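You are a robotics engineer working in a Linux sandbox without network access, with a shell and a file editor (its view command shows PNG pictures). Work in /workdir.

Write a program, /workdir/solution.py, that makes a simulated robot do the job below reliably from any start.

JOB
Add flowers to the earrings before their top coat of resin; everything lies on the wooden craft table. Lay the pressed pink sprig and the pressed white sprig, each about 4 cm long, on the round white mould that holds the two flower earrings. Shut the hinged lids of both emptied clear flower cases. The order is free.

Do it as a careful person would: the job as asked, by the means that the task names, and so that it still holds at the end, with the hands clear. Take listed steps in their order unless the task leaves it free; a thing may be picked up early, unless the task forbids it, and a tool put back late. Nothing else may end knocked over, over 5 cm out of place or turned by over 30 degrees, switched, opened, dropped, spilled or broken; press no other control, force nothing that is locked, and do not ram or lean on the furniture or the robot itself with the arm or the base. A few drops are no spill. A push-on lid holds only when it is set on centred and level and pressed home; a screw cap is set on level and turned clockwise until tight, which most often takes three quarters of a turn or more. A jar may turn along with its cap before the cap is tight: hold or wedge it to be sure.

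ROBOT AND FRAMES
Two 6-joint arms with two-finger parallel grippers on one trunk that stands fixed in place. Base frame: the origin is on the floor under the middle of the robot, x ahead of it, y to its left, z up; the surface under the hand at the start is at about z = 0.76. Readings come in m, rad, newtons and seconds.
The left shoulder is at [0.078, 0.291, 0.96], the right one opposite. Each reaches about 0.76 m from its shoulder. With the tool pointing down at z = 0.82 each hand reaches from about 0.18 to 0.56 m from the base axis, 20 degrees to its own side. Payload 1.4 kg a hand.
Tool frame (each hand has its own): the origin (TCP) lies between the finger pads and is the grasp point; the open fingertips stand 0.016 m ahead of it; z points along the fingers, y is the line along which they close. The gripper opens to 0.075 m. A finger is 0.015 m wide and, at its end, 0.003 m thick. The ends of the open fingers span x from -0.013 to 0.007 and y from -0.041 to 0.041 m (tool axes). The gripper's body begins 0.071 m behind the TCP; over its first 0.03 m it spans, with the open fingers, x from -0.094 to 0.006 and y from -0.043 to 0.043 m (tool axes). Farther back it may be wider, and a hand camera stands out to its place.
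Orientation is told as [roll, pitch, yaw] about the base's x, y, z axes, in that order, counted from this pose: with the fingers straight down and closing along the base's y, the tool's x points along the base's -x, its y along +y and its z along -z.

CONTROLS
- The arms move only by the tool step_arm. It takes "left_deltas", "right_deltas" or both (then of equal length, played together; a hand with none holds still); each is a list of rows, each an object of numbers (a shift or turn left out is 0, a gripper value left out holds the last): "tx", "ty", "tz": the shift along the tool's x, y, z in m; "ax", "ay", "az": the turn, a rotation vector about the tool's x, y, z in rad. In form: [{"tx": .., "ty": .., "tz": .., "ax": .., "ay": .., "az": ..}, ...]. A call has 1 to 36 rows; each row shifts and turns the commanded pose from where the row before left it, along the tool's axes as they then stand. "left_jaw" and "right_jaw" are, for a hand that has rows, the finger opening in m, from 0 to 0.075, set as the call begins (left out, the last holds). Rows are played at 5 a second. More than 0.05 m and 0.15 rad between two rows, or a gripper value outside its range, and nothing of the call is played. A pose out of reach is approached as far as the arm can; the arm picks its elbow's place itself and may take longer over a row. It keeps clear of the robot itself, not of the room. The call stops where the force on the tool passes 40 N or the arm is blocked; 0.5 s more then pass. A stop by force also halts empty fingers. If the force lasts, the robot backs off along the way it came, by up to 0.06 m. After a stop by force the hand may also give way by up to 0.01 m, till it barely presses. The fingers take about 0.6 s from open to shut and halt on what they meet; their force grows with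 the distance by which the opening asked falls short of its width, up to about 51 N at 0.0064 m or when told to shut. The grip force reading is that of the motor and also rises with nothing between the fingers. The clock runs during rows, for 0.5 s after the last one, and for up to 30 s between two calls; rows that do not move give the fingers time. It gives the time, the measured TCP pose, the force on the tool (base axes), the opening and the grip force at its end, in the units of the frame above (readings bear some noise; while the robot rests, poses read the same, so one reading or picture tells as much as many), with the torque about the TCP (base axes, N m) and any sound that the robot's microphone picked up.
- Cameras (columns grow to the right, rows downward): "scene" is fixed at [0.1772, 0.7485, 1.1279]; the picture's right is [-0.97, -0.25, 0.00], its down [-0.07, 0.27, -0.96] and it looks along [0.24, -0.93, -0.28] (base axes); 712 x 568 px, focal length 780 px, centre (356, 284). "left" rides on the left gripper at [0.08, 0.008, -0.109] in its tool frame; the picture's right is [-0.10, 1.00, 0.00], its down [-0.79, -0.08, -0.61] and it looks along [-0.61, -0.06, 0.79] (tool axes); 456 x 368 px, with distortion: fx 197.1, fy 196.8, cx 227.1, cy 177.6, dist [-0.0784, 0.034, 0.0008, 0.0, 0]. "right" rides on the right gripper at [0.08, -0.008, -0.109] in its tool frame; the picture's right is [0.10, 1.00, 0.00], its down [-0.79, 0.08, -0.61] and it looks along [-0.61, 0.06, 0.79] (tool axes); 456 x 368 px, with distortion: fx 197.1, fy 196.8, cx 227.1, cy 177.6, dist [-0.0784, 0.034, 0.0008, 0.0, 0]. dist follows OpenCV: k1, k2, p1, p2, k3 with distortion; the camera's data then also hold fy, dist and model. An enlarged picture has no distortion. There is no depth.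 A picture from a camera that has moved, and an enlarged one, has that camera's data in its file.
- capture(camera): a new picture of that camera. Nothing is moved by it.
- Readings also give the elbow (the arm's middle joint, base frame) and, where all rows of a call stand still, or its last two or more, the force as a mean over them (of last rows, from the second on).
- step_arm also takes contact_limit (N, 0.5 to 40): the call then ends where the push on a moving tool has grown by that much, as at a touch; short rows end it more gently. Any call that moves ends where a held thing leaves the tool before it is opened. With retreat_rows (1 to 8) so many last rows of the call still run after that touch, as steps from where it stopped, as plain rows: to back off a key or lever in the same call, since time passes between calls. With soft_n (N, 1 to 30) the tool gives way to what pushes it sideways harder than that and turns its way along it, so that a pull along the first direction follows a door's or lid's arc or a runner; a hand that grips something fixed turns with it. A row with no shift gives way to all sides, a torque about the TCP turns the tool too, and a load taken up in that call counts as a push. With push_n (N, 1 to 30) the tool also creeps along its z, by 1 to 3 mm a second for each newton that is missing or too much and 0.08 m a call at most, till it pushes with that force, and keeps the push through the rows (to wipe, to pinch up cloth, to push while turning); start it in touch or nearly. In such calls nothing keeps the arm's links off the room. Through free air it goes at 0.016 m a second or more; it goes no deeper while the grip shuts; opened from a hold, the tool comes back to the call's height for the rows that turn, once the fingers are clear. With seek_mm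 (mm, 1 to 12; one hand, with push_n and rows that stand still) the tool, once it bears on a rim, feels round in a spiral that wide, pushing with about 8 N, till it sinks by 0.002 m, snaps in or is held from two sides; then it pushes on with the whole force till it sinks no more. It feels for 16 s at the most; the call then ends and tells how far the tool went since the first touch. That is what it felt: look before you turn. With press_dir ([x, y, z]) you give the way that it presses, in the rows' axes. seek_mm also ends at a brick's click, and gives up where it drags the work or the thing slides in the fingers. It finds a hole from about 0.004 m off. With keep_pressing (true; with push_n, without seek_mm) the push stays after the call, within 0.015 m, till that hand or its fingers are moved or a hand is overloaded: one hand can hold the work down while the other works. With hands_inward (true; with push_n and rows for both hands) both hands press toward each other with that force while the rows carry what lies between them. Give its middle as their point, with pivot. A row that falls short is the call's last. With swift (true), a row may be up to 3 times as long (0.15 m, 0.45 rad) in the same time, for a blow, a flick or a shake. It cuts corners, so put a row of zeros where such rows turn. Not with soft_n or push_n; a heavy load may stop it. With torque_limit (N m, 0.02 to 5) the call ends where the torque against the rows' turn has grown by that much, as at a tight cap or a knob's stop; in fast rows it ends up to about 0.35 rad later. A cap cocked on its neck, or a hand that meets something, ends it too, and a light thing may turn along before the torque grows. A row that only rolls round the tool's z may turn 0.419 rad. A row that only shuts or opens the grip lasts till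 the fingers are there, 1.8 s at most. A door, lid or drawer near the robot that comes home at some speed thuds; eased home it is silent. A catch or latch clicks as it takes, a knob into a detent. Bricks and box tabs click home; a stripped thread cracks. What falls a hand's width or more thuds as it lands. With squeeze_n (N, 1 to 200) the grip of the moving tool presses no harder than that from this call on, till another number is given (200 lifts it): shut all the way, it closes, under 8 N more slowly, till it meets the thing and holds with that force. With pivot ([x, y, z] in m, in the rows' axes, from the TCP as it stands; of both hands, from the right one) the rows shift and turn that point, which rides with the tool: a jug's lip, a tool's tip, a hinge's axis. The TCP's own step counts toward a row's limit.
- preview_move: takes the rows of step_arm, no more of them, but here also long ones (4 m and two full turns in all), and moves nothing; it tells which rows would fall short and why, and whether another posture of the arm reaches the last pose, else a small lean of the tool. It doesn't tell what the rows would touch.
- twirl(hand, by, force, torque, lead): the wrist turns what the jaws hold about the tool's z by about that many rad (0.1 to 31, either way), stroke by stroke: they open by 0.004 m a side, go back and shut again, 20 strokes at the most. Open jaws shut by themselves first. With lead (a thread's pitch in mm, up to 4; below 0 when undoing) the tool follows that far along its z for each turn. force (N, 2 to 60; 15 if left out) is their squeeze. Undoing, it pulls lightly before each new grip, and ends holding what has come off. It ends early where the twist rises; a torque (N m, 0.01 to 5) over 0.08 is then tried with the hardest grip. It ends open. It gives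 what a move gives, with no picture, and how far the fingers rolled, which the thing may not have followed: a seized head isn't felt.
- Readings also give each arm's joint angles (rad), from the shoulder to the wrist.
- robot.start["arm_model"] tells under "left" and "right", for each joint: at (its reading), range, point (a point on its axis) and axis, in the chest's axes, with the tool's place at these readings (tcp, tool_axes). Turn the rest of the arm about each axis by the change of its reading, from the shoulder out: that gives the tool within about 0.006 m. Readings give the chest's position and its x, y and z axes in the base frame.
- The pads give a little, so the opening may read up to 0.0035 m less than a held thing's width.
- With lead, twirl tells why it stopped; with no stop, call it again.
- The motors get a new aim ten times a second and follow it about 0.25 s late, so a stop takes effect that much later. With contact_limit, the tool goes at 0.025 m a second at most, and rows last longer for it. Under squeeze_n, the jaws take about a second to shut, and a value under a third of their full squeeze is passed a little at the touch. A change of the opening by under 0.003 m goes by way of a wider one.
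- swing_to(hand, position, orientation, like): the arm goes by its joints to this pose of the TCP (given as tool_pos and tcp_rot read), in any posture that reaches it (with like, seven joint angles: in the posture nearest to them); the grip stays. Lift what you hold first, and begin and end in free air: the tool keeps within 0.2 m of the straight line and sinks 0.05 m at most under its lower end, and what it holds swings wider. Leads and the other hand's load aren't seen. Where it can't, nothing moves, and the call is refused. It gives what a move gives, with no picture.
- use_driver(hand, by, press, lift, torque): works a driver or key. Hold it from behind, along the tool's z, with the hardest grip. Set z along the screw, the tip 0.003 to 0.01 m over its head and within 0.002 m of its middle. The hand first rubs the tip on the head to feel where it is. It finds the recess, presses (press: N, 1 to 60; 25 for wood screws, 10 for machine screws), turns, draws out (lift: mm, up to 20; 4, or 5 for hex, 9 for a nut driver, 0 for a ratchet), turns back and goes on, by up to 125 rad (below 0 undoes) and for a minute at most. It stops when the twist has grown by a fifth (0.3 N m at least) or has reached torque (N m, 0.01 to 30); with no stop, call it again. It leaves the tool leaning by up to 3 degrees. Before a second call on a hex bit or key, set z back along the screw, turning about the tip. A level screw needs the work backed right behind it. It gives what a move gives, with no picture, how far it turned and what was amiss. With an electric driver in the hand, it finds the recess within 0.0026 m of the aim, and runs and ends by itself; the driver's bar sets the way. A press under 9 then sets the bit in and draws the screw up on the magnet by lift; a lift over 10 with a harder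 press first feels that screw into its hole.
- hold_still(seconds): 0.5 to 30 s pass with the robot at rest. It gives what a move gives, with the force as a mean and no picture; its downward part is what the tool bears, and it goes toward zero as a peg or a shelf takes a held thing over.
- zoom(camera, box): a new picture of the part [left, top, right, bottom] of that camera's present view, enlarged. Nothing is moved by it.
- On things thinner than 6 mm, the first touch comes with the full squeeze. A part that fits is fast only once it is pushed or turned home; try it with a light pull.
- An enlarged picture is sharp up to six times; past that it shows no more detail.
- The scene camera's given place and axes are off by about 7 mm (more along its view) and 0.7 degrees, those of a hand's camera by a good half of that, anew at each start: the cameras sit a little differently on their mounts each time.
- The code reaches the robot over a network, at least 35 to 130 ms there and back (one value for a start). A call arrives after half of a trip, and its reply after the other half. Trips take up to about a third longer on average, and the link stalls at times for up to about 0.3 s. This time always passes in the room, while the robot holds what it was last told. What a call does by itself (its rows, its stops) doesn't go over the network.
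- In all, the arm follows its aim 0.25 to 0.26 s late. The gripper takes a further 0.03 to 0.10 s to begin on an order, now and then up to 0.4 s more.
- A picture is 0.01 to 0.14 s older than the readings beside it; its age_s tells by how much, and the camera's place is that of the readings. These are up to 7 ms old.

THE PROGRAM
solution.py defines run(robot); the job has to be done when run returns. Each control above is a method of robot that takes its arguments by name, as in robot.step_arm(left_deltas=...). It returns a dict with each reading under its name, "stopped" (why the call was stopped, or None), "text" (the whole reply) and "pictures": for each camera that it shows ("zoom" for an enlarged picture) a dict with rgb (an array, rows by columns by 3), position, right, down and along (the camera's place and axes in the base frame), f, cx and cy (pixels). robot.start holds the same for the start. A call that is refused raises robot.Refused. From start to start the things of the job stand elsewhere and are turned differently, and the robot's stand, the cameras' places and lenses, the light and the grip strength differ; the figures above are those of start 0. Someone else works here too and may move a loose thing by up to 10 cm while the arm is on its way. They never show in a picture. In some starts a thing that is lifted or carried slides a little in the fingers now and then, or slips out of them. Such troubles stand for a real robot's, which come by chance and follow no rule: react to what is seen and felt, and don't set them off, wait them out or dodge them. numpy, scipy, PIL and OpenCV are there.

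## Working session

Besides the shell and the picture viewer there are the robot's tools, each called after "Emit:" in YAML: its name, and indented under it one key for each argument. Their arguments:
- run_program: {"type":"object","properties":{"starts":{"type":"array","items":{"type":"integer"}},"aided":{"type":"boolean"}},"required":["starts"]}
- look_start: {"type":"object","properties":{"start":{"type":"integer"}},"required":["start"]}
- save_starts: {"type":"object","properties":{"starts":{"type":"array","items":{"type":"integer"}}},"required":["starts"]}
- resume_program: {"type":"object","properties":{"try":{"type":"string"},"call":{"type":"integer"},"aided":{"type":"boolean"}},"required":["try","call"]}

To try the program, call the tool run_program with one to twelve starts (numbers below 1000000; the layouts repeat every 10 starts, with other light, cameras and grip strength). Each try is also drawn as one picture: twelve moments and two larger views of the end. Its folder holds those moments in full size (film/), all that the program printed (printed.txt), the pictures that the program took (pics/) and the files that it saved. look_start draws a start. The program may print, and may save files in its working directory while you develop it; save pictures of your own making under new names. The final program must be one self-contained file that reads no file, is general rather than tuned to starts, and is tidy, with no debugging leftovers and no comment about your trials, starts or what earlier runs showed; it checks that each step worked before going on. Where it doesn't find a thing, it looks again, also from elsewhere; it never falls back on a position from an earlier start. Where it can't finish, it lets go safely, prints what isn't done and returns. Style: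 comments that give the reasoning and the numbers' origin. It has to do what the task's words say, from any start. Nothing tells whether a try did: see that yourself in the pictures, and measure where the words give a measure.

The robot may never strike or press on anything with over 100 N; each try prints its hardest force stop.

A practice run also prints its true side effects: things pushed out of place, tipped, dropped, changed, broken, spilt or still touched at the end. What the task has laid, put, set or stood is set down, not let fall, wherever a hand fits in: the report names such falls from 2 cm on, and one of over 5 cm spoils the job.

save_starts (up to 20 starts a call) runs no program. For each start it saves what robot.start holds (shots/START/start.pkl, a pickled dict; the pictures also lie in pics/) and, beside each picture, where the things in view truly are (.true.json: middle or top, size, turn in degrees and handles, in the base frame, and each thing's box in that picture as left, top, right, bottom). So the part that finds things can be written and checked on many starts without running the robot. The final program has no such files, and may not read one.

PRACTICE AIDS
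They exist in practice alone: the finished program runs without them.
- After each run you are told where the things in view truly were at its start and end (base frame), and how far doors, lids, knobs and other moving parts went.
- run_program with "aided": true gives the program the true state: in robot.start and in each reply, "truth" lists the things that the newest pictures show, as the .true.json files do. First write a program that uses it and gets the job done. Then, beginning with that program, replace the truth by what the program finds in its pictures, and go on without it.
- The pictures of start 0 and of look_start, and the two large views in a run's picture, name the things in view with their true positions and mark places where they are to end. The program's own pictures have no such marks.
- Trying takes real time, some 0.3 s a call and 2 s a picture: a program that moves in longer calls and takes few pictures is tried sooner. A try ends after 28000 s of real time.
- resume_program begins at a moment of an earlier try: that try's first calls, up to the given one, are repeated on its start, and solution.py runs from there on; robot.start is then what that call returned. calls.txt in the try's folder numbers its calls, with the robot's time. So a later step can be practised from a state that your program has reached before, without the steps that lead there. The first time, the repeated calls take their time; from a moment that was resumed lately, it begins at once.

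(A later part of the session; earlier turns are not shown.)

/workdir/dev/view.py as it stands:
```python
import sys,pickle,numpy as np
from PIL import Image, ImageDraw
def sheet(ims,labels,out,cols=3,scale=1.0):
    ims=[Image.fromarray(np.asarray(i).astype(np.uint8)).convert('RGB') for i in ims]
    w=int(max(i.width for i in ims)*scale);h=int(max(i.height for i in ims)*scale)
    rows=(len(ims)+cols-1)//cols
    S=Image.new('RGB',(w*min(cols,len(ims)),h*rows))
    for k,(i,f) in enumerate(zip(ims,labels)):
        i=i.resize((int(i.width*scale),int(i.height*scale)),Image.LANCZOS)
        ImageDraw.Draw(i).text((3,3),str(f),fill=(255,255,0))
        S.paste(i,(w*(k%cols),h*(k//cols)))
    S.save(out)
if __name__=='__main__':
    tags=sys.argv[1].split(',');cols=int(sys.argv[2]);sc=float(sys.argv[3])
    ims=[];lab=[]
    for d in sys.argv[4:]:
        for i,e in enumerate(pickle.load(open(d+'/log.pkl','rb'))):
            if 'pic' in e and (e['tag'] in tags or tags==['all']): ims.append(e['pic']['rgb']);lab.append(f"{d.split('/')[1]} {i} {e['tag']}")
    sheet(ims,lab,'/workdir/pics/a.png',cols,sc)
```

```bash
cd /workdir; cat src/d_job.py
```

```text
# --------------------------------------------------------------- searching

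SAFE_HEIGHT = 0.10      # open lids stand 0.07 m high, and the hand may sag by 0.01 m
FARTHEST = 0.64         # from an arm's base: beyond this not even leaning fingers work
CAMERA = (0.08, 0, -0.125)      # given: from the fingertips, in tool axes
STAND_FRONT = 0.175     # x of the front edge of the robot's stand, with 0.01 m to spare

# Where the hand looks from: x, y toward its own side, height, yaw toward that side.
# They cover the arm's part of the table; the low, turned ones make the joints'
# errors differ from view to view, so that calibrate() can tell them apart.
LOOKOUTS = [(0.29, 0.32, 0.185, 0.0), (0.34, 0.20, 0.10, -1.3), (0.29, 0.10, 0.185, 0.0),
            (0.34, 0.22, 0.10, 1.3), (0.46, 0.28, 0.17, 0.0), (0.42, 0.11, 0.17, 0.0)]
# Added to them for the first round and for each further look from elsewhere.
ROUNDS = [(0, 0, 0, 0), (0.01, -0.07, 0, -0.4), (-0.02, 0.08, 0, 0.3)]


def lookout(arm, x, y, height, yaw):
    own_side = 1 if arm.side == "left" else -1
    arm.rise(SAFE_HEIGHT)
    arm.move(above((x, own_side * y), height), tool_axes_for(own_side * yaw), jaw=JAW_OPEN)


def park(arm):
    """High up in front of its own shoulder, clear of the work and of the other arm."""
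    lookout(arm, *LOOKOUTS[0])


def get_bearings(arm):
    """Look the table over and calibrate the arm from those pictures."""
    for shift in ROUNDS:
        arm.views, close_ups = [], []
        for pose in LOOKOUTS:
            lookout(arm, *np.add(pose, shift))
            arm.look()
            if len(close_ups) < 3:
                close_ups.append(arm.look([140, 100, 316, 220]))    # round the fingertips
        # Only the fingers are dark in all three, whatever lies behind them.
        close_ups[0].rgb = np.max([view.rgb for view in close_ups], 0)
        if calibrate(arm.chain, arm.views, close_ups[0]):
            return True
        arm.chain.errors = np.zeros_like(arm.chain.errors)
    return False


def over_stand(tip, axes):
    """How far the hand's camera is back over the robot's own stand, which hides the table."""
    return max(0.0, STAND_FRONT - (tip + axes @ CAMERA)[0])


def hover(arm, point, height=SAFE_HEIGHT):
    """Hold the open hand so that its camera has a free view of a point."""
    yaw = arm.outward(point)
    # The arm is at ease from 0.24 to 0.50 m out; the camera sees 0.1 m either way.
    reach = np.clip(arm.distance(point), 0.24, 0.50)
    tip = above(arm.chain.points[0] + reach * heading(yaw), height)
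    pose = arm.stance(tip + [over_stand(tip, tool_axes_for(yaw)), 0, 0], yaw)
    arm.rise(SAFE_HEIGHT)
    if pose:
        arm.move(*pose, jaw=JAW_OPEN)


def search(arm, kind, candidates_in, look_closer, skip=()):
    """The first candidate that a closer look bears out, or None.

    Things may have been moved since a picture was taken, so each visit adds a
    new one, and the table is looked over anew when the candidates run out.
    """
    for count, shift in enumerate([None] + ROUNDS):
        if count:
            arm.views = []
            for pose in LOOKOUTS:
                lookout(arm, *np.add(pose, shift))
                arm.look()
        visited = list(skip)
        for _ in range(4):
            for view in arm.views:
                if kind not in view.candidates:
                    view.candidates[kind] = candidates_in(view)
            fresh = [(score, guess) for view in arm.views for score, guess in view.candidates[kind]
                     if arm.distance(guess.place) < FARTHEST
                     and all(apart(guess.place, other.place) > 0.02 for other in visited)]
            if not fresh:
                break
            guess = max(fresh, key=lambda pair: pair[0])[1]
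            note("visit", kind, count, guess.place.round(3), round(float(max(f[0] for f in fresh)), 2))  # DEV
            thing = look_closer(guess)
            arm.look()
            if thing:
                return thing
            visited.append(guess)
    return None


# -------------------------------------------------------------------- lids

PUSH_RADIUS = 0.05      # from the hinge: long leverage, yet 8 mm inside the lid's edge
LID_TOP = 0.0155        # a shut lid's height


def look_at_case(arm, guess):
    hover(arm, guess.place, 0.13)
    # Case and open lid fit in 0.075 m round a point 0.025 m over its middle.
    return fit_case(arm.look_at(above(guess.place, 0.025), 0.075), guess)


def find_open_case(arm, skip):
    def look_closer(guess):
        case = look_at_case(arm, guess)
        return case if case and case.lid > 0 else None

    return search(arm, "case", case_candidates, look_closer, skip)


def lid_stroke(arm, case):
    """Poses that put a finger behind the lid and fold it down along its arc, or None.

    The hand stands crosswise and open, and its far finger's flat pad pushes:
    that reaches farthest with the fingers upright.
    """
    # The lid's stop is at 125 degrees; 0.02 m behind it leaves room for its edge.
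    widest = np.clip(case.lid, np.radians(100), np.radians(125))
    behind = case.on_lid(widest, PUSH_RADIUS) + 0.02 * case.back
    arc = [case.on_lid(angle, PUSH_RADIUS) for angle in np.radians([100, 85, 65, 45, 25, 10, 2])]
    points = [above(behind, SAFE_HEIGHT + 0.01), behind] + arc
    strokes = [[arm.stance(point, case.yaw - way * np.pi / 2, (0, way * 0.039, 0))
                for point in points] for way in (1, -1)]
    return min((poses for poses in strokes if all(poses)), default=None,
               key=lambda poses: sum(lean_of(axes) for _, axes in poses))


def fold_lid(arm, case):
    """One stroke; True if the finger came to bear on something a shut lid's height."""
    poses = lid_stroke(arm, case)
    if poses is None or not arm.move(*poses[0], jaw=JAW_OPEN):
        return False
    still = fit_case(arm.look_at(case.place, 0.065), case)
    if still and apart(still.place, case.place) > 0.008:
        return False
    if not arm.follow(poses[1:], pace=0.008):
        return False
    # The lid rests on its catch at about 3 degrees; 10 mm give the 5 N that shut it.
    touched = arm.bear_down(0.010, 0.014)
    tip, axes = arm.pose()
    finger = tip + 0.039 * axes[:, 1] * np.sign(axes[:, 1] @ case.back)
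    note("pressed", touched, round(finger[2] - TABLE_Z, 4))  # DEV
    return touched and abs(finger[2] - TABLE_Z - LID_TOP) < 0.004


def shut_case(arm, case):
    """The case once its lid has been both felt and seen to be shut, else None."""
    felt = False
    for strokes in range(4):
        case = look_at_case(arm, case)
        if case is None or (felt and case.lid == 0):
            return case
        if strokes < 3:
            felt = fold_lid(arm, case)
    return None


def shut_lids(arm):
    """Shut both cases; returns what is left undone."""
    shut = []
    for _ in range(3):
        cases = []
        while len(shut + cases) < 2 and (case := find_open_case(arm, shut + cases)):
            cases.append(case)
        # The nearer one first: the stroke ends in front of a case, where the
        # other's lid must not stand up any more.
        for case in sorted(cases, key=lambda case: case.place @ cases[0].back):
            if case := shut_case(arm, case):
                shut.append(case)
        if len(shut) == 2 or not cases:
            break
    return [] if len(shut) == 2 else [f"{2 - len(shut)} of the two lids not seen shut"]


# ------------------------------------------------------------------ sprigs

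COLOURS = ("pink", "white")
PINCH = 0.013           # under 3 mm less than a head's width: 20 N at 8 N a mm
ASTRIDE = 0.024         # nearly 4 mm of room on each side of a head
CARRY_HEIGHT = 0.032    # over the low things, with 0.01 m for the hand's sag
MOST_TRIES = 7          # for one sprig: enough for it to be moved, drawn clear and lost twice


def finger_points(tip, axes, jaw):
    """Points along the fingers' undersides, which slope up toward the tool's -x."""
    back = np.linspace(-0.006, 0.06, 23)
    rise = np.maximum(back - 0.005, 0) * 0.85
    edges = [sign * (jaw / 2 + thickness) for sign in (-1, 1)
             for thickness in (0 * rise, 0.003 + 0.25 * rise)]
    return np.vstack([tip + np.c_[-back, edge, -rise] @ axes.T for edge in edges])


def wrist_turn(arm, tip, axes):
    return wrap(yaw_of(axes) - arm.outward(tip))


def strain(arm, tip, axes):
    """A cost, on the scale of one near bump, for what makes a pose less sure.

    Leaning fingers tilt the sprig, a stretched arm moves in jerks, and a camera
    over the robot's stand sees nothing.
    """
    stretch = max(0.0, 1.0 - arm.elbow_bend(tip, axes))
    return (10 * lean_of(axes) + 0.5 * abs(wrist_turn(arm, tip, axes)) + 4 * stretch
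            + 2 * (over_stand(tip, axes) > 0))


def cheapest_allowed(arm, options, height):
    """Of (cost, tip, axes) the best pose that the arm can come down to, or None."""
    note("options", sorted(round(float(o[0]), 1) for o in options)[:4])  # DEV
    for _, tip, axes in sorted(options, key=lambda option: option[0]):
        if arm.allows([arm.raised(tip, axes, height), (tip - 0.01 * UP, axes)]):
            note("chosen", round(float(_), 1), "wrist", round(np.degrees(wrist_turn(arm, tip, axes))), "lean", round(lean_of(axes), 2))  # DEV
            return tip, axes
    return None


def plan_pinch(arm, sprig, relief, tolerated):
    """A pose with the open fingers on either side of the head, or None."""
    hits, near_hits = relief.bump_counter(0.001), relief.bump_counter(0.004)
    options = []
    for slant in np.radians([0, 12, -12, 24, -24, 36, -36]):    # then a finger meets the stem
        for flip in (0, np.pi):
            pose = arm.stance(sprig.place - SPRIG_HEIGHT * UP, sprig.stem + flip + slant,
                              leans=(0.0, 0.1))
            # The head is 2 mm thick, so both fingertips must be down on the same level.
            if pose is None or abs(pose[1][2, 1]) > 0.02:
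                continue
            fingers = finger_points(*pose, ASTRIDE)
            if hits(fingers) <= tolerated:
                cost = 3 * hits(fingers) + near_hits(fingers) + 3 * abs(slant) + strain(arm, *pose)
                options.append((cost, *pose))
    return cheapest_allowed(arm, options, SAFE_HEIGHT)


def come_down_on(arm, sprig, pose, jaw):
    """Bring the fingertips to bear in a pose planned for a sprig, if that is still there."""
    tip, axes = pose
    # From 0.025 m up, fingers 0.036 m apart leave the whole head in view.
    arm.move(*arm.raised(tip, axes, SAFE_HEIGHT), jaw=0.036)
    arm.move(tip + 0.025 * UP, axes, pace=0.02)
    seen = sprig
    if not over_stand(tip, axes):
        seen = find_sprig(arm.look_at(sprig.place, 0.045), sprig.place, sprig.colour, 0.012)
    if seen is None or max(apart(seen.place, sprig.place), apart(seen.end, sprig.end)) > 0.008:
        return False
    arm.wait(2, jaw=jaw)
    tip = tip + seen.place - sprig.place
    done = arm.ease_to(tip + 0.003 * UP, axes, 0.003) and arm.bear_down(0.004, 0.009)
    note("down", done, ((tip - arm.pose()[0]) @ axes * 1000).round(1))  # DEV
    return done


def holding(arm):
    """Empty fingers get to the ordered opening, and the motor then rests."""
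    def signs():
        return [arm.reading("width") > PINCH + 0.0008, arm.reading("grasp_force") > 5]

    if any(signs()) and not all(signs()):   # the fingers are still on the move
        arm.wait(3)
    return all(signs())


def pinch(arm):
    """Close on the head and lift it; True if it came along."""
    # To an opening, not shut: a full squeeze shoots so thin a thing out of the fingers.
    arm.wait(5, jaw=PINCH)
    # A head is 14.5 mm wide or more; fingers closer than that have only its petals' edge.
    if not holding(arm) or arm.reading("width") < 0.0143:
        note("pinched weak", arm.reading("width"), arm.reading("grasp_force"), arm.reply["stopped"])  # DEV
        return False
    arm.move(*arm.raised(*arm.pose(), CARRY_HEIGHT), pace=0.008)
    note("pinched", arm.reading("width"), arm.reading("grasp_force"), arm.reply["stopped"])  # DEV
    return holding(arm)


def drag(arm, sprig, spots, shift, relief):
    """Slide a sprig along under shut fingertips, set on the roomiest of some spots of it."""
    hits = relief.bump_counter(0.001)
    options = []
    for spot in np.add(spots, 0.002 * UP):
        on_stem = apart(spot, sprig.place) > HEAD_RADIUS
        for yaw in arm.outward(spot) + np.radians(np.arange(-90, 91, 30)):
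            # The stem gives less hold than the head, and none if it lies between the fingers.
            doubt = on_stem * (1 + 4 * abs(np.cos(yaw - sprig.stem)))
            # Close to the robot the fingers must lean inward to keep the hand off its stand.
            inward = [(spot, tool_axes_for(yaw, lean, np.pi)) for lean in (0.3, 0.6)]
            for pose in filter(None, [arm.stance(spot, yaw), *inward]):
                cost = 3 * hits(finger_points(*pose, 0.0)) + doubt + strain(arm, *pose)
                options.append((cost, *pose))
    pose = cheapest_allowed(arm, options, SAFE_HEIGHT)
    if pose and come_down_on(arm, sprig, pose, 0.002):
        # Fingertips that have slipped down past the mould's rim would shove the mould.
        if arm.pose()[0][2] > sprig.place[2] - 0.003:
            arm.slide(shift)


def draw_clear(arm, sprig, relief):
    """Slide a sprig that leaves the fingers no room onto open wood."""
    hits, near_hits = relief.bump_counter(0.0), relief.bump_counter(0.016)

    def cost(shift):
        way = np.vstack([sprig.outline() + part * shift for part in np.linspace(0.2, 1, 8)])
        goal = sprig.place + shift
        # Upright fingers work in any direction from x = 0.28 m out to a reach of 0.45 m.
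        awkward = max(0.28 - goal[0], arm.distance(goal) - 0.45, 0)
        return (hits(way) + 2 * near_hits(sprig.outline() + shift) + 400 * awkward
                + 100 * np.linalg.norm(shift))

    shift = min((length * heading(angle) for length in (0.02, 0.04, 0.06)
                 for angle in np.radians(np.arange(0, 360, 20))), key=cost)
    note("draw", shift.round(3))  # DEV
    drag(arm, sprig, [sprig.place, sprig.end - 0.008 * heading(sprig.stem)], shift, relief)


def draw_in(arm, sprig, mould, relief):
    """Slide a sprig that lies on the mould's rim to 0.016 m from its middle.

    It is not pinched there: fingers that close on the mould catch in its hollows and lift it.
    """
    distance = apart(mould.place, sprig.middle)
    way = (mould.place - sprig.middle) * [1, 1, 0] / distance
    note("draw in", (way * distance).round(3))  # DEV
    drag(arm, sprig, [sprig.place + 0.003 * way], (distance - 0.016) * way, relief)


def plan_lay(arm, mould, twist, relief):
    """A pose that lays the held sprig beside the mould's middle, or None.

    `twist` is the stem's angle from the hand's yaw.
    """
    hits, near_hits = relief.bump_counter(0.001), relief.bump_counter(0.004)
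    now = wrist_turn(arm, *arm.pose())
    options = []
    for wrist in np.radians(np.arange(-105, 106, 15)):
        yaw = arm.outward(mould.place) + wrist
        stem = yaw + twist
        # 0.014 m to either side leaves room for a finger between the two heads.
        for aside in (0.014, -0.014):
            head = mould.place + aside * heading(stem + np.pi / 2) - HEAD_TO_MIDDLE * heading(stem)
            pose = arm.stance(head, yaw)
            if pose and abs(wrist - now) < 2.6:     # so the short way round is the wrist's
                points = np.vstack([finger_points(*pose, ASTRIDE), Sprig(None, head, stem).outline()])
                options.append((hits(points) + 0.2 * near_hits(points) + strain(arm, *pose), *pose))
    return cheapest_allowed(arm, options, CARRY_HEIGHT)


def carry(arm, tip, axes):
    """Carry the sprig to over a pose; True if it is still in the fingers.

    The way is low and over bare wood where it can be, so that a sprig that slips
    neither falls far nor lands among other things; over the tall things if need be.
    """
    start, start_axes = arm.pose()
    ends = above(start, 0), above(tip, 0)
    middle = np.mean(ends, 0)
    relief = Relief(arm.views, middle, apart(*ends) / 2 + 0.14)
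    close, wide = relief.widened(0.02), relief.widened(0.04)    # under the sprig, the hand
    steps = np.linspace(-0.1, 0.1, 9)
    # No detour goes nearer to the robot's stand, or farther out, than the two ends.
    detours = [via for via in middle + [(x, y, 0) for x in steps for y in steps]
               if via[0] >= min(start[0], tip[0])
               and arm.distance(via) <= max(map(arm.distance, ends))]
    options = []
    for via in [middle] + detours:
        cost, blocked = 0.0, False
        for end in ends:
            points = np.linspace(end, via, 60)
            # What stands round the two ends was weighed when those were chosen.
            away = np.linalg.norm(points[:, None] - ends, axis=2).min(1)
            blocked |= bool(np.any((wide(points) == TALL) & (away > 0.04)))
            cost += apart(end, via) * (1 + 4 * np.mean(close(points) >= LOW))
        options.append((blocked, cost, via))
    blocked, _, via = min(options, key=lambda option: option[:2])
    note("route", blocked, (via - middle).round(3))  # DEV
    height = CARRY_HEIGHT + blocked * (TALL - LOW)
    half_turned = turn(turn_vector(axes @ start_axes.T) / 2) @ start_axes
    poses = [(start, start_axes), (via, half_turned), (tip, axes)]
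    arm.follow([arm.raised(*pose, height) for pose in poses], pace=0.015)
    note("carried", arm.reading("width"), arm.reading("grasp_force"), arm.reply["stopped"])  # DEV
    return holding(arm)


def let_go(arm):
    """Open a pinch just enough, and rise clear."""
    if arm.reading("width") > PINCH / 2:    # shut fingertips only rest on a thing
        arm.wait(3, jaw=ASTRIDE)
    arm.rise(SAFE_HEIGHT)


def see_mould(arm, guess):
    """The mould, if it shows near where it was."""
    near = [pair for pair in mould_candidates(arm.look_at(guess.place, 0.07))
            if apart(pair[1].place, guess.place) < 0.025]
    note("mould", [(round(float(s), 2), m.place.round(4)) for s, m in near], len(LOG) - 1)  # DEV
    return near[0][1] if near else None


def inspect_mould(arm):
    """The mould, or None, and by colour the sprigs that lie on it or lean on it."""
    def look_closer(guess):
        hover(arm, guess.place)
        return see_mould(arm, guess)

    mould = search(arm, "mould", mould_candidates, look_closer)
    if mould is None:
        return None, {}
    view = arm.look_at(mould.place, 0.06)
    found = [find_sprig(view, mould.place + SPRIG_HEIGHT * UP, colour, 0.06) for colour in COLOURS]
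    return mould, {sprig.colour: sprig for sprig in found if sprig}


def find_on_table(arm, colour, hint):
    def look_closer(guess):
        place = above(guess.place, SPRIG_HEIGHT)
        hover(arm, place)
        return find_sprig(arm.look_at(place, 0.055), place, colour, 0.025)

    return (hint and look_closer(hint)
            or search(arm, colour, lambda view: sprig_candidates(view, colour), look_closer))


def fetch(arm, sprig, relief, tries):
    """Pick a sprig up, or first make room round it; True if it is in the fingers."""
    # A scuff in the wood can pass for a thing, so each try minds bumps less.
    pose = plan_pinch(arm, sprig, relief, tolerated=tries)
    if pose is None:
        draw_clear(arm, sprig, relief)
        return False
    return come_down_on(arm, sprig, pose, ASTRIDE) and pinch(arm)


def deliver(arm, sprig, mould, relief):
    """Take the held sprig down onto the mould, or back to its place if that fails."""
    home = sprig.place - SPRIG_HEIGHT * UP, arm.pose()[1]
    pose = plan_lay(arm, mould, sprig.stem - yaw_of(home[1]), relief)
    if pose and carry(arm, *pose) and (seen := see_mould(arm, mould)):
        pose = pose[0] + seen.place - mould.place, pose[1]
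    elif holding(arm):
        pose = home
        carry(arm, *pose)
    if holding(arm):
        arm.ease_to(pose[0] + 0.001 * UP, pose[1], 0.006)     # all but touching
    pose and note("release", arm.reading("grasp_force"), ((arm.pose()[0] - pose[0]) * 1000).round(1))  # DEV


def lay_sprigs(arm):
    """Get both sprigs onto the mould; returns what is left undone.

    Each round goes only by a new look at the mould, so a sprig that was moved,
    missed or lost on the way is simply still wanting.
    """
    tries = dict.fromkeys(COLOURS, 0)
    while True:
        mould, near = inspect_mould(arm)
        if mould is None:
            return ["the round white mould was not found"]
        # A head whose middle is up to 2 mm past the rim can still be pressed flat on it.
        on_top = {colour: sprig for colour, sprig in near.items()
                  if apart(sprig.place, mould.place) < MOULD_RADIUS + 0.002}
        wanting = [colour for colour in COLOURS
                   if not (colour in on_top and on_top[colour].lies_on(mould))]
        colour = min(wanting, key=tries.get, default=None)
        if colour is None or tries[colour] >= MOST_TRIES:
            return [f"the {colour} sprig is not seen lying on the mould" for colour in wanting]
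        note("TRY", colour, tries[colour], colour in on_top)  # DEV
        on_rim = on_top.pop(colour, None)
        sprig = on_rim or find_on_table(arm, colour, near.get(colour))
        if sprig is None:
            tries[colour] = MOST_TRIES
            continue
        round_sprig, round_mould = Relief(arm.views, sprig.place), Relief(arm.views, mould.place)
        for relief in (round_sprig, round_mould):
            relief.leave_out(sprig)
            relief.add_mould(mould, on_top.values())
        if on_rim:
            draw_in(arm, sprig, mould, round_sprig)
        elif fetch(arm, sprig, round_sprig, tries[colour]):
            deliver(arm, sprig, mould, round_mould)
        let_go(arm)
        tries[colour] += 1


# --------------------------------------------------------------------- job

def back_off(arm):
    """After a refused call: set down what the hand holds, and get it clear."""
    with suppress(arm.robot.Refused):
        if holding(arm):
            arm.bear_down(0.004, SAFE_HEIGHT)
        let_go(arm)
        park(arm)


def run(robot):
    # The cases lie on the robot's left and the mould on its right.
    left, right = Arm(robot, "left"), Arm(robot, "right")
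    parts = [("shutting the lids", left, right, shut_lids),
             ("laying the sprigs", right, left, lay_sprigs)]
    undone = []
    for part, arm, idle_arm, work in parts:
        try:
            park(idle_arm)
            if get_bearings(arm):
                undone += work(arm)
            else:
                undone.append(f"{part}, as the {arm.side} hand's pictures of the table disagree")
            park(arm)
        except robot.Refused as refusal:
            undone.append(f"{part}, as a call was refused ({refusal})")
            back_off(arm)
    print("Not done: " + "; ".join(undone) if undone else "Done.")
```

```bash
cd /workdir; cat dev/sm.sh; ls runs | tail -12; sh dev/sm.sh runs/018_* | cut -c1-220 | head -120
```

```text
# compact summary of runs
for d in "$@"; do echo "== $d"; grep -E '^(pressed|down|chosen|pinched|carried|release|trace|TRY|draw|preview|route True|mould \[\]|Trace)' $d/out.txt | sed 's/array//g; s/  */ /g' | cut -c1-120 | tr '\n' '|' | sed 's/TRY/\nTRY/g'; echo; done
017_start33
017_start35
018_start10049
018_start1040
018_start2041
018_start3042
018_start4043
018_start5044
018_start6045
018_start7046
018_start8047
018_start9048
== runs/018_start10049
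pressed True 0.0137|pressed True 0.014|
TRY pink 0 False|chosen 0.3 wrist -39 lean 0.0|down True [ 0.5 -0.7 -0.6]|pinched 0.0161 21.1 None|chosen 0.7 wrist 76 lean 0.0|carried 0.0161 21.6 None|release 21.5 [ 0.5 -0.3 0.3]|
TRY white 0 False|chosen 0.3 wrist -34 lean 0.0|down True [ 0.9 -0.7 0.7]|pinched 0.016 18.2 None|chosen 1.6 wrist 103 lean 0.0|carried 0.016 18.7 None|release 18.5 [0.8 0.4 0.8]|
== runs/018_start1040
pressed True 0.0146|pressed True 0.0154|
TRY pink 0 False|chosen 0.7 wrist 4 lean 0.0|down True [ 0.9 -0.7 -1.3]|pinched 0.0152 10.9 None|chosen 0.4 wrist -43 lean 0.0|carried 0.0152 10.3 None|release 10.2 [ 0.7 -0.5 1. ]|
TRY white 0 False|chosen 0.7 wrist -75 lean 0.0|down True [ 0.2 0.8 -1. ]|pinched 0.0159 16.6 None|chosen 0.5 wrist -62 lean 0.0|carried 0.0159 17.2 None|release 16.9 [1.1 0.3 0.9]|
== runs/018_start2041
pressed True 0.0154|pressed True 0.0161|
TRY pink 0 False|preview right hand would fall short: row 2, 3 (row 2: the arm would meet the robot's body; short by 0.01 m and 0.0 rad|preview right hand would fall short: row 3 (row 3: the arm would meet the robot's bo
TRY white 0 False|chosen 0.0 wrist -4 lean 0.0|down True [-1.2 -0.5 -0.6]|pinched 0.0148 20.1 None|chosen 0.5 wrist -13 lean 0.0|carried 0.0148 20.0 None|release 20.1 [ 1.4 -0.2 -0.2]|
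== runs/018_start3042
pressed True 0.0151|pressed True 0.0157|
TRY pink 0 False|chosen 0.3 wrist 36 lean 0.0|
TRY white 0 False|chosen 0.0 wrist -3 lean 0.0|down True [ 0.4 0.1 -0.7]|pinched 0.0152 11.9 None|chosen 0.0 wrist -2 lean 0.0|carried 0.0152 12.2 None|release 11.9 [-0.1 1.1 1.9]|
TRY pink 1 False|chosen 0.1 wrist 7 lean 0.0|down True [ 0.3 0.2 -0.7]|pinched 0.0151 11.4 None|chosen 0.2 wrist 17 lean 0.0|carried 0.0151 10.8 None|release 10.9 [-0.8 -2. 0.9]|
== runs/018_start4043
pressed True 0.0159|pressed True 0.0173|
TRY pink 0 False|chosen 0.7 wrist -83 lean 0.0|down True [ 0.2 0.3 -0.9]|pinched 0.0159 24.8 None|chosen 0.0 wrist -2 lean 0.0|carried 0.0159 24.4 None|release 24.2 [ 1.4 -0.3 1.1]|
TRY white 0 False|chosen 0.7 wrist -79 lean 0.0|down True [-0.5 0.3 -0.3]|pinched 0.0158 24.1 None|chosen 0.2 wrist 17 lean 0.0|carried 0.0158 24.6 None|release 24.8 [ 0.1 -1.4 -0.1]|
== runs/018_start5044
pressed True 0.0149|pressed True 0.0169|
TRY pink 0 False|chosen 0.1 wrist -12 lean 0.0|down True [ 1.7 0. -0.4]|pinched 0.0158 29.8 None|chosen 0.0 wrist 2 lean 0.0|carried 0.0158 30.0 None|release 29.9 [-0. 0.2 0.1]|
TRY white 0 False|chosen 2.3 wrist -36 lean 0.0|down True [-0.8 -1.2 -0.1]|pinched 0.0156 26.1 None|chosen 0.2 wrist -17 lean 0.0|carried 0.0156 26.3 None|release 25.8 [-0.7 1.4 0.7]|
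== runs/018_start6045
pressed True 0.0145|pressed True 0.0146|
TRY pink 0 False|chosen 0.7 wrist -83 lean 0.0|down True [ 0.2 -0.7 -0. ]|pinched 0.0162 17.0 None|chosen 0.9 wrist -73 lean 0.0|carried 0.0162 16.8 None|release 17.0 [-2.2 0.8 1. ]|
TRY white 0 False|chosen 0.8 wrist -88 lean 0.0|down True [ 0.6 0.1 -2.5]|pinched 0.0161 17.6 None|chosen 2.1 wrist -89 lean 0.0|carried 0.0161 17.5 None|release 17.9 [1.8 0.2 0.3]|
== runs/018_start7046
pressed True 0.0141|pressed True 0.0147|
TRY pink 0 False|chosen 0.4 wrist 42 lean 0.0|down True [ 0.1 -0.4 -0.7]|pinched 0.0158 22.1 None|chosen 0.8 wrist 88 lean 0.0|carried 0.0158 21.4 None|release 22.0 [-1.2 0.6 1.2]|
TRY white 0 False|chosen 0.7 wrist 78 lean 0.0|down True [ 1.1 1. -0.8]|pinched 0.0158 22.5 None|chosen 1.2 wrist 106 lean 0.0|carried 0.0158 22.1 None|release 21.8 [1.6 0.5 1.4]|
== runs/018_start8047
pressed True 0.0148|pressed True 0.0155|
TRY pink 0 False|chosen 0.0 wrist 1 lean 0.0|down True [ 1.2 0.3 -1.6]|pinched 0.0155 32.0 None|chosen 0.0 wrist -2 lean 0.0|carried 0.0155 31.5 None|release 31.5 [1.3 0. 0.4]|
TRY white 0 False|chosen 0.5 wrist -58 lean 0.0|down True [ 1.3 -1.6 -0. ]|pinched 0.0157 29.2 None|chosen 0.3 wrist -13 lean 0.0|carried 0.0157 29.8 None|release 29.8 [ 2.5 -0.9 0.7]|
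== runs/018_start9048
pressed True 0.015|pressed True 0.0159|
TRY pink 0 False|chosen 0.8 wrist 86 lean 0.0|down True [ 0.2 0.8 -0.1]|pinched 0.0159 17.4 None|chosen 0.5 wrist -58 lean 0.0|carried 0.0159 17.4 None|release 17.9 [1.2 0.5 1.1]|
TRY white 0 False|chosen 0.5 wrist -58 lean 0.0|
TRY white 1 False|chosen 0.5 wrist -60 lean 0.0|down True [ 0.8 -0.7 -0.9]|pinched 0.0159 17.7 None|chosen 0.5 wrist -62 lean 0.0|carried 0.0159 17.6 None|release 17.7 [ 0.8 0.2 -0.4]|
```

```bash
cd /workdir; sed -n 325,381p src/a_geom.py; sed -n 1,30p src/b_vision.py
```

```text
    found = []
    for column, row in expected.astype(int):
        left, top = max(column - reach, 0), max(row - reach, 0)
        window = red[top:row + 2 * reach, left:column + reach]
        dark, light = np.percentile(window, 3), np.median(window[:reach])
        labels, count = ndimage.label(window < 0.6 * dark + 0.4 * light)
        if count == 0 or light < 1.8 * dark:
            return None
        rows, columns = np.nonzero(labels == 1 + np.argmax(np.bincount(labels.ravel())[1:]))
        if rows.min() == 0:
            return None
        found.append([left + columns[rows <= rows.min() + 2].mean(), top + rows.min() - 1.0])
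    return np.array(found)


def calibrate(chain, views, tip_view):
    """Fit the chain's errors; True if the pictures bear the result out.

    The table is flat, so the lines of sight to one spot of grain must meet on
    it from every pose. That gives the hand's true tilt and height. Where the
    fingertips show in the picture ties the camera to the fingers.
    """
    marks = [grain_marks(view) for view in views]
    links = [(i, j, shared_marks(marks[i], marks[j])) for i in range(len(views))
             for j in range(i) if marks[i] and marks[j]]
    links = [link for link in links if link[2]]
    tips = find_fingertips(tip_view)
    if len(links) < len(views) or tips is None:
        return False
    count = len(chain.ERROR_SIZES)
    play = np.array([0.001] * 3 + [0.003] * 3)   # backlash lets each pose differ by this

    def misfit(unknowns):
        chain.errors = unknowns[:count] * chain.ERROR_SIZES
        cameras = []
        for view, own in zip(views, unknowns[count:].reshape(-1, 6) * play):
            place, axes = chain.true_camera(view.angles, *view.given)
            cameras.append((place + own[:3], turn(own[3:]) @ axes))
        gaps = []
        for i, j, (rays_i, rays_j) in links:
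            # Carried from one picture over the table into the other: a gap taken
            # in metres would reward a fit that shrinks the whole scene.
            spots = meet_level(cameras[i][0], rays_i @ cameras[i][1].T, TABLE_Z)
            local = (spots - cameras[j][0]) @ cameras[j][1]
            gaps.append(local[:, :2] / local[:, 2:] - rays_j[:, :2] / rays_j[:, 2:])
        tip_gaps = tip_view.project_tool(fingertip_corners(tip_view.jaw), chain.errors) - tips
        # In units of what each is good to: half a pixel for a spot, 1.5 px for a tip.
        return np.r_[unknowns, tip_gaps.ravel() / 1.5, np.vstack(gaps).ravel() / 0.0025]

    fit = least_squares(misfit, np.zeros(count + 6 * len(views)), max_nfev=12)
    gaps = misfit(fit.x)[len(fit.x):]
    for view in views:
        view.settle(chain)
    note("calib", len(links), np.round(fit.x[:count], 1), np.round(gaps[:4], 1), np.std(gaps[4:]).round(2), np.std(fit.x[count:]).round(2))  # DEV
    return bool(np.abs(gaps[:4]).max() < 4 and np.std(gaps[4:]) < 2)


# ---------------------------------------------------------- finding things
# The sizes of the things were measured in enlarged pictures drawn to scale.

HEAD_RADIUS = 0.0085    # a sprig's flower head
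STEM_END = 0.034        # from the head's middle to the end of the stem
HEAD_TO_MIDDLE = (STEM_END - HEAD_RADIUS) / 2
SPRIG_HEIGHT = 0.001    # of its middle, lying on the table
MOULD_RADIUS, MOULD_HEIGHT = 0.040, 0.011
CASE_DEPTH, CASE_WIDTH, CASE_HEIGHT = 0.0566, 0.0764, 0.014     # between its edge lines
HINGE_BACK, HINGE_HEIGHT = 0.030, 0.015     # from the case's middle, from the table
LID_LENGTH = 0.0585                         # from the hinge to the free edge
LOW, TALL = 0.016, 0.05                     # see rough_heights


def whole_plan(view, height):
    """A 1 mm plan of all that a view shows sharply, at that height over the table."""
    sight = view.rays([[view.rgb.shape[1] / 2, view.rgb.shape[0] * 0.4]])[0] @ view.axes.T
    half = (view.place[2] - TABLE_Z) * min(1.1, 0.6 * view.rgb.shape[1] / view.focal[0])
    return Plan(view, meet_level(view.place, sight, TABLE_Z + height), half, 0.001)


def around(image, radius, count):
    """For each pixel, the image's values at `count` places on a circle round it."""
    angles = np.arange(count) * 2 * np.pi / count
    shifts = np.round(radius * np.c_[np.cos(angles), np.sin(angles)]).astype(int)
    return np.stack([np.roll(image, shift, (0, 1)) for shift in shifts])


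def peaks(score, least, spacing):
    """Rows and columns of the local maxima over `least`, the best first."""
```

```bash
cd /workdir; ls runs/018_start3042; for s in 3042 9048 1040; do echo == $s; grep -E '^(sprig|visit|TRY|mould)' runs/018_start$s/out.txt | cut -c1-140; done; python3 -m pyflakes --version; python3 -m flake8 --version; python3 -m pycodestyle --version
```

```text
calls.txt
film
film.png
log.pkl
out.txt
pics
printed.txt
solution.py
== 3042
visit case 0 [0.472 0.116 0.76 ] 0.29
visit case 0 [0.462 0.216 0.76 ] 0.21
visit mould 0 [ 0.491 -0.308  0.771] 0.26
mould [(0.37, array([ 0.4935, -0.3061,  0.771 ]))] 29
TRY pink 0 False
visit pink 0 [ 0.296 -0.295  0.761] 0.34
sprig pink [ 0.2968 -0.2951  0.761 ] 0.331 37 0.144
visit mould 0 [ 0.492 -0.307  0.771] 0.37
mould [(0.37, array([ 0.4921, -0.3072,  0.771 ]))] 35
TRY white 0 False
visit white 0 [ 0.364 -0.277  0.761] 0.21
sprig white [ 0.3647 -0.2755  0.761 ] 0.051 182 0.155
sprig white [ 0.3639 -0.2755  0.761 ] 0.065 183 0.164
mould [(0.36, array([ 0.491 , -0.3089,  0.771 ]))] 41
visit mould 0 [ 0.492 -0.308  0.771] 0.37
mould [(0.36, array([ 0.493 , -0.3078,  0.771 ]))] 42
sprig white [ 0.5034 -0.2946  0.772 ] 0.055 203 0.088
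TRY pink 1 False
visit pink 0 [ 0.296 -0.295  0.761] 0.34
visit pink 0 [ 0.256 -0.204  0.761] 0.34
sprig pink [ 0.2563 -0.2036  0.761 ] 0.316 33 0.133
sprig pink [ 0.2559 -0.204   0.761 ] 0.356 33 0.157
mould [(0.31, array([ 0.4907, -0.304 ,  0.771 ]))] 50
visit mould 0 [ 0.492 -0.308  0.771] 0.37
mould [(0.37, array([ 0.492 , -0.3057,  0.771 ]))] 51
sprig pink [ 0.4772 -0.3233  0.772 ] 0.329 36 0.11
sprig white [ 0.5024 -0.2925  0.772 ] 0.057 203 0.088
== 9048
visit case 0 [0.45  0.104 0.76 ] 0.28
visit case 0 [0.445 0.202 0.76 ] 0.22
visit mould 0 [ 0.531 -0.299  0.771] 0.27
mould [(0.37, array([ 0.5287, -0.2986,  0.771 ]))] 29
TRY pink 0 False
visit pink 0 [ 0.327 -0.138  0.761] 0.3
sprig pink [ 0.3248 -0.136   0.761 ] 0.295 298 0.136
sprig pink [ 0.3256 -0.1368  0.761 ] 0.334 299 0.141
mould [(0.38, array([ 0.5321, -0.299 ,  0.771 ]))] 35
visit mould 0 [ 0.532 -0.298  0.771] 0.32
mould [(0.34, array([ 0.5338, -0.2959,  0.771 ]))] 36
sprig pink [ 0.5302 -0.3147  0.772 ] 0.276 124 0.11
TRY white 0 False
visit white 0 [ 0.391 -0.126  0.761] 0.18
sprig white [ 0.3908 -0.1228  0.761 ] 0.051 330 0.126
visit mould 0 [ 0.532 -0.298  0.771] 0.32
mould [(0.39, array([ 0.5224, -0.2989,  0.771 ]))] 42
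sprig pink [ 0.5264 -0.3169  0.772 ] 0.257 124 0.105
TRY white 1 False
visit white 0 [ 0.391 -0.126  0.761] 0.18
visit white 0 [ 0.389 -0.198  0.761] 0.15
sprig white [ 0.3885 -0.1976  0.761 ] 0.05 317 0.122
sprig white [ 0.3897 -0.1976  0.761 ] 0.055 317 0.129
mould [(0.38, array([ 0.5316, -0.2987,  0.771 ]))] 50
visit mould 0 [ 0.528 -0.298  0.771] 0.34
mould [(0.34, array([ 0.5331, -0.2961,  0.771 ]))] 51
sprig pink [ 0.5291 -0.3149  0.772 ] 0.278 123 0.111
sprig white [ 0.5387 -0.2797  0.772 ] 0.055 300 0.08
== 1040
visit case 0 [0.46  0.111 0.76 ] 0.28
visit case 0 [0.45  0.208 0.76 ] 0.27
visit mould 0 [ 0.512 -0.306  0.771] 0.15
mould [(0.39, array([ 0.5117, -0.3038,  0.771 ]))] 29
TRY pink 0 False
visit pink 0 [ 0.313 -0.282  0.761] 0.34
sprig pink [ 0.3118 -0.2848  0.761 ] 0.294 175 0.13
sprig pink [ 0.3118 -0.284   0.761 ] 0.35 175 0.161
mould [(0.3, array([ 0.5119, -0.3019,  0.771 ]))] 35
visit mould 0 [ 0.512 -0.303  0.771] 0.31
mould [(0.39, array([ 0.5129, -0.3018,  0.771 ]))] 36
sprig pink [ 0.5073 -0.3198  0.772 ] 0.327 111 0.124
TRY white 0 False
visit white 0 [ 0.446 -0.202  0.761] 0.09
visit white 0 [ 0.534 -0.643  0.761] 0.09
visit white 0 [0.489 0.13  0.761] 0.09
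visit white 0 [ 0.593 -0.387  0.761] 0.08
visit white 1 [ 0.534 -0.641  0.761] 0.09
visit white 1 [ 0.577 -0.395  0.761] 0.08
visit white 1 [0.487 0.131 0.761] 0.08
visit white 1 [0.423 0.218 0.761] 0.08
visit white 2 [ 0.445 -0.201  0.761] 0.09
sprig white [ 0.4457 -0.2046  0.761 ] 0.032 299 0.11
sprig white [ 0.4441 -0.2034  0.761 ] 0.037 300 0.112
mould [(0.32, array([ 0.5096, -0.3051,  0.771 ]))] 70
visit mould 0 [ 0.511 -0.3    0.771] 0.17
mould [(0.39, array([ 0.5129, -0.3017,  0.771 ]))] 71
sprig pink [ 0.5065 -0.3197  0.772 ] 0.328 110 0.121
sprig white [ 0.5177 -0.2865  0.772 ] 0.059 300 0.107
python3.13: No module named pyflakes
python3.13: No module named flake8
python3.13: No module named pycodestyle
```

```bash
cd /workdir; cat dev/vi.py; cat dev/devlog.py; grep -n -E '^(pic|visit|sprig|TRY)' runs/018_start1040/out.txt | sed -n 1,200p | cut -c1-100 | tail -70
```

```text
import sys,pickle
sys.path.insert(0,'dev')
from view import sheet
import cv2
ims=[];lab=[]
for a in sys.argv[3:]:
    if a.startswith('runs'): L=pickle.load(open(a+'/log.pkl','rb'));d=a;continue
    r=[int(x) for x in a.split('-')]
    for i in range(r[0],r[-1]+1):
        ims.append(cv2.resize(L[i]['pic']['rgb'],(456,370),interpolation=cv2.INTER_AREA));lab.append(f"{d[5:]} {i} {L[i]['tag']}")
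sheet(ims,lab,'pics/a.png',int(sys.argv[1]),float(sys.argv[2]))
import pickle, inspect, atexit
LOG=[];OUT=[]
np.set_printoptions(precision=4,suppress=True,linewidth=200)
def note(*a): OUT.append(' '.join(str(x) for x in a))
def _who():
    for f in inspect.stack(0)[2:]:
        if f.function not in('play','follow','move','wait','look','look_at','nudge','lookout','<lambda>','<listcomp>'): return f.function
def log_move(arm):
    r=arm.reply;h=arm.side
    extra={k:v for k,v in r.items() if not k.startswith(('left_','right_','chest','right joints','left joints')) and k not in('text','truth','pictures','time_s','stopped')}
    p,R=read_pose(r,h)
    note('  mv',_who(),h[0],r['time_s'],'tip',(arm.pose()[0]-[0,0,TABLE_Z]).round(4),'lag',((p-arm.order[0])*1000).round(1),np.degrees(turn_vector(R@arm.order[1].T)).round(1),'F',r.get(h+'_mean force',r[h+'_force']),'w',r[h+'_width'],r[h+'_grasp_force'],r['stopped'] or '',extra or '')
def log_picture(arm,pic):
    LOG.append(dict(tag=_who(),cam=arm.side,pic=pic,errors=arm.chain.errors.copy(),r={k:v for k,v in arm.reply.items() if k!='pictures'}))
    note('  pic',len(LOG)-1,LOG[-1]['tag'])
def scenezoom(robot,P,half=0.05,tag='scene'):
    v=View(robot.start['pictures']['scene']);u,w=v.project(np.array(P));h=v.focal[0]*half/np.linalg.norm(P-v.place)
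    u=np.clip(u,h*1.25,712-h*1.25);w=np.clip(w,h,568-h)
    r=robot.zoom(camera='scene',box=[int(x) for x in (u-h*1.25,w-h,u+h*1.25,w+h)])
    LOG.append(dict(tag=tag,cam='scene',pic=r['pictures']['zoom'],r={}))
    note('  scene',len(LOG)-1,[(t['name'][:5]+t['name'][-4:],t['centre'],t.get('now',t.get('yaw')),t.get('tilt')) for t in r.get('truth',[]) if ('sprig' in t['name'] or 'case' in t['name']) and apart(t['centre'],P)<0.07])
_run=run
def run(robot):
    LOG.append(dict(tag='start',r=robot.start))
    try: _run(robot)
    except Exception:
        import traceback;note(traceback.format_exc());raise
    finally:
        pickle.dump(LOG,open('log.pkl','wb')); open('out.txt','w').write('\n'.join(OUT)+'\n')
18:visit case 0 [0.46  0.111 0.76 ] 0.28
23:visit case 0 [0.45  0.208 0.76 ] 0.27
78:visit mould 0 [ 0.512 -0.306  0.771] 0.15
84:TRY pink 0 False
85:visit pink 0 [ 0.313 -0.282  0.761] 0.34
88:sprig pink [ 0.3118 -0.2848  0.761 ] 0.294 175 0.13
95:sprig pink [ 0.3118 -0.284   0.761 ] 0.35 175 0.161
122:visit mould 0 [ 0.512 -0.303  0.771] 0.31
128:sprig pink [ 0.5073 -0.3198  0.772 ] 0.327 111 0.124
129:TRY white 0 False
130:visit white 0 [ 0.446 -0.202  0.761] 0.09
134:visit white 0 [ 0.534 -0.643  0.761] 0.09
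138:visit white 0 [0.489 0.13  0.761] 0.09
142:visit white 0 [ 0.593 -0.387  0.761] 0.08
158:visit white 1 [ 0.534 -0.641  0.761] 0.09
162:visit white 1 [ 0.577 -0.395  0.761] 0.08
166:visit white 1 [0.487 0.131 0.761] 0.08
170:visit white 1 [0.423 0.218 0.761] 0.08
186:visit white 2 [ 0.445 -0.201  0.761] 0.09
189:sprig white [ 0.4457 -0.2046  0.761 ] 0.032 299 0.11
196:sprig white [ 0.4441 -0.2034  0.761 ] 0.037 300 0.112
224:visit mould 0 [ 0.511 -0.3    0.771] 0.17
231:sprig pink [ 0.5065 -0.3197  0.772 ] 0.328 110 0.121
232:sprig white [ 0.5177 -0.2865  0.772 ] 0.059 300 0.107
```

```bash
cd /workdir; sed -n 128,200p runs/018_start1040/out.txt | grep -v '  mv' | cut -c1-100 | tr '\n' '|'; echo; python3 dev/vi.py 3 1.0 runs/018_start1040 38-39 65-69 ; ls dev
```

```text
sprig pink [ 0.5073 -0.3198  0.772 ] 0.327 111 0.124|TRY white 0 False|visit white 0 [ 0.446 -0.202  0.761] 0.09|  pic 39 look_closer|  pic 40 search|visit white 0 [ 0.534 -0.643  0.761] 0.09|  pic 41 look_closer|  pic 42 search|visit white 0 [0.489 0.13  0.761] 0.09|  pic 43 look_closer|  pic 44 search|visit white 0 [ 0.593 -0.387  0.761] 0.08|  pic 45 look_closer|  pic 46 search|  pic 47 search|  pic 48 search|  pic 49 search|  pic 50 search|  pic 51 search|  pic 52 search|visit white 1 [ 0.534 -0.641  0.761] 0.09|  pic 53 look_closer|  pic 54 search|visit white 1 [ 0.577 -0.395  0.761] 0.08|  pic 55 look_closer|  pic 56 search|visit white 1 [0.487 0.131 0.761] 0.08|  pic 57 look_closer|  pic 58 search|visit white 1 [0.423 0.218 0.761] 0.08|  pic 59 look_closer|  pic 60 search|  pic 61 search|  pic 62 search|  pic 63 search|  pic 64 search|  pic 65 search|  pic 66 search|visit white 2 [ 0.445 -0.201  0.761] 0.09|  pic 67 look_closer|sprig white [ 0.4457 -0.2046  0.761 ] 0.032 299 0.11|  pic 68 search|options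 [0.7, 0.9, 1.2, 1.4]|chosen 0.7 wrist -75 lean 0.0|  pic 69 come_down_on|sprig white [ 0.4441 -0.2034  0.761 ] 0.037 300 0.112|
ba0.py
devlog.py
e1.py
e2.py
e3.py
e4.py
e5.py
e6.py
e7.py
e8.py
e9.py
ex.py
lib0.py
mk.sh
mp.pkl
mp.py
off.py
oldfind.py
sm.sh
t1.py
t10.py
t11.py
t12.py
t13.py
t14.py
t15.py
t16.py
t17.py
t2.py
t3.py
t4.py
t5.py
t6.py
t7.py
t8.py
t9.py
vi.py
view.py
vt.py
```

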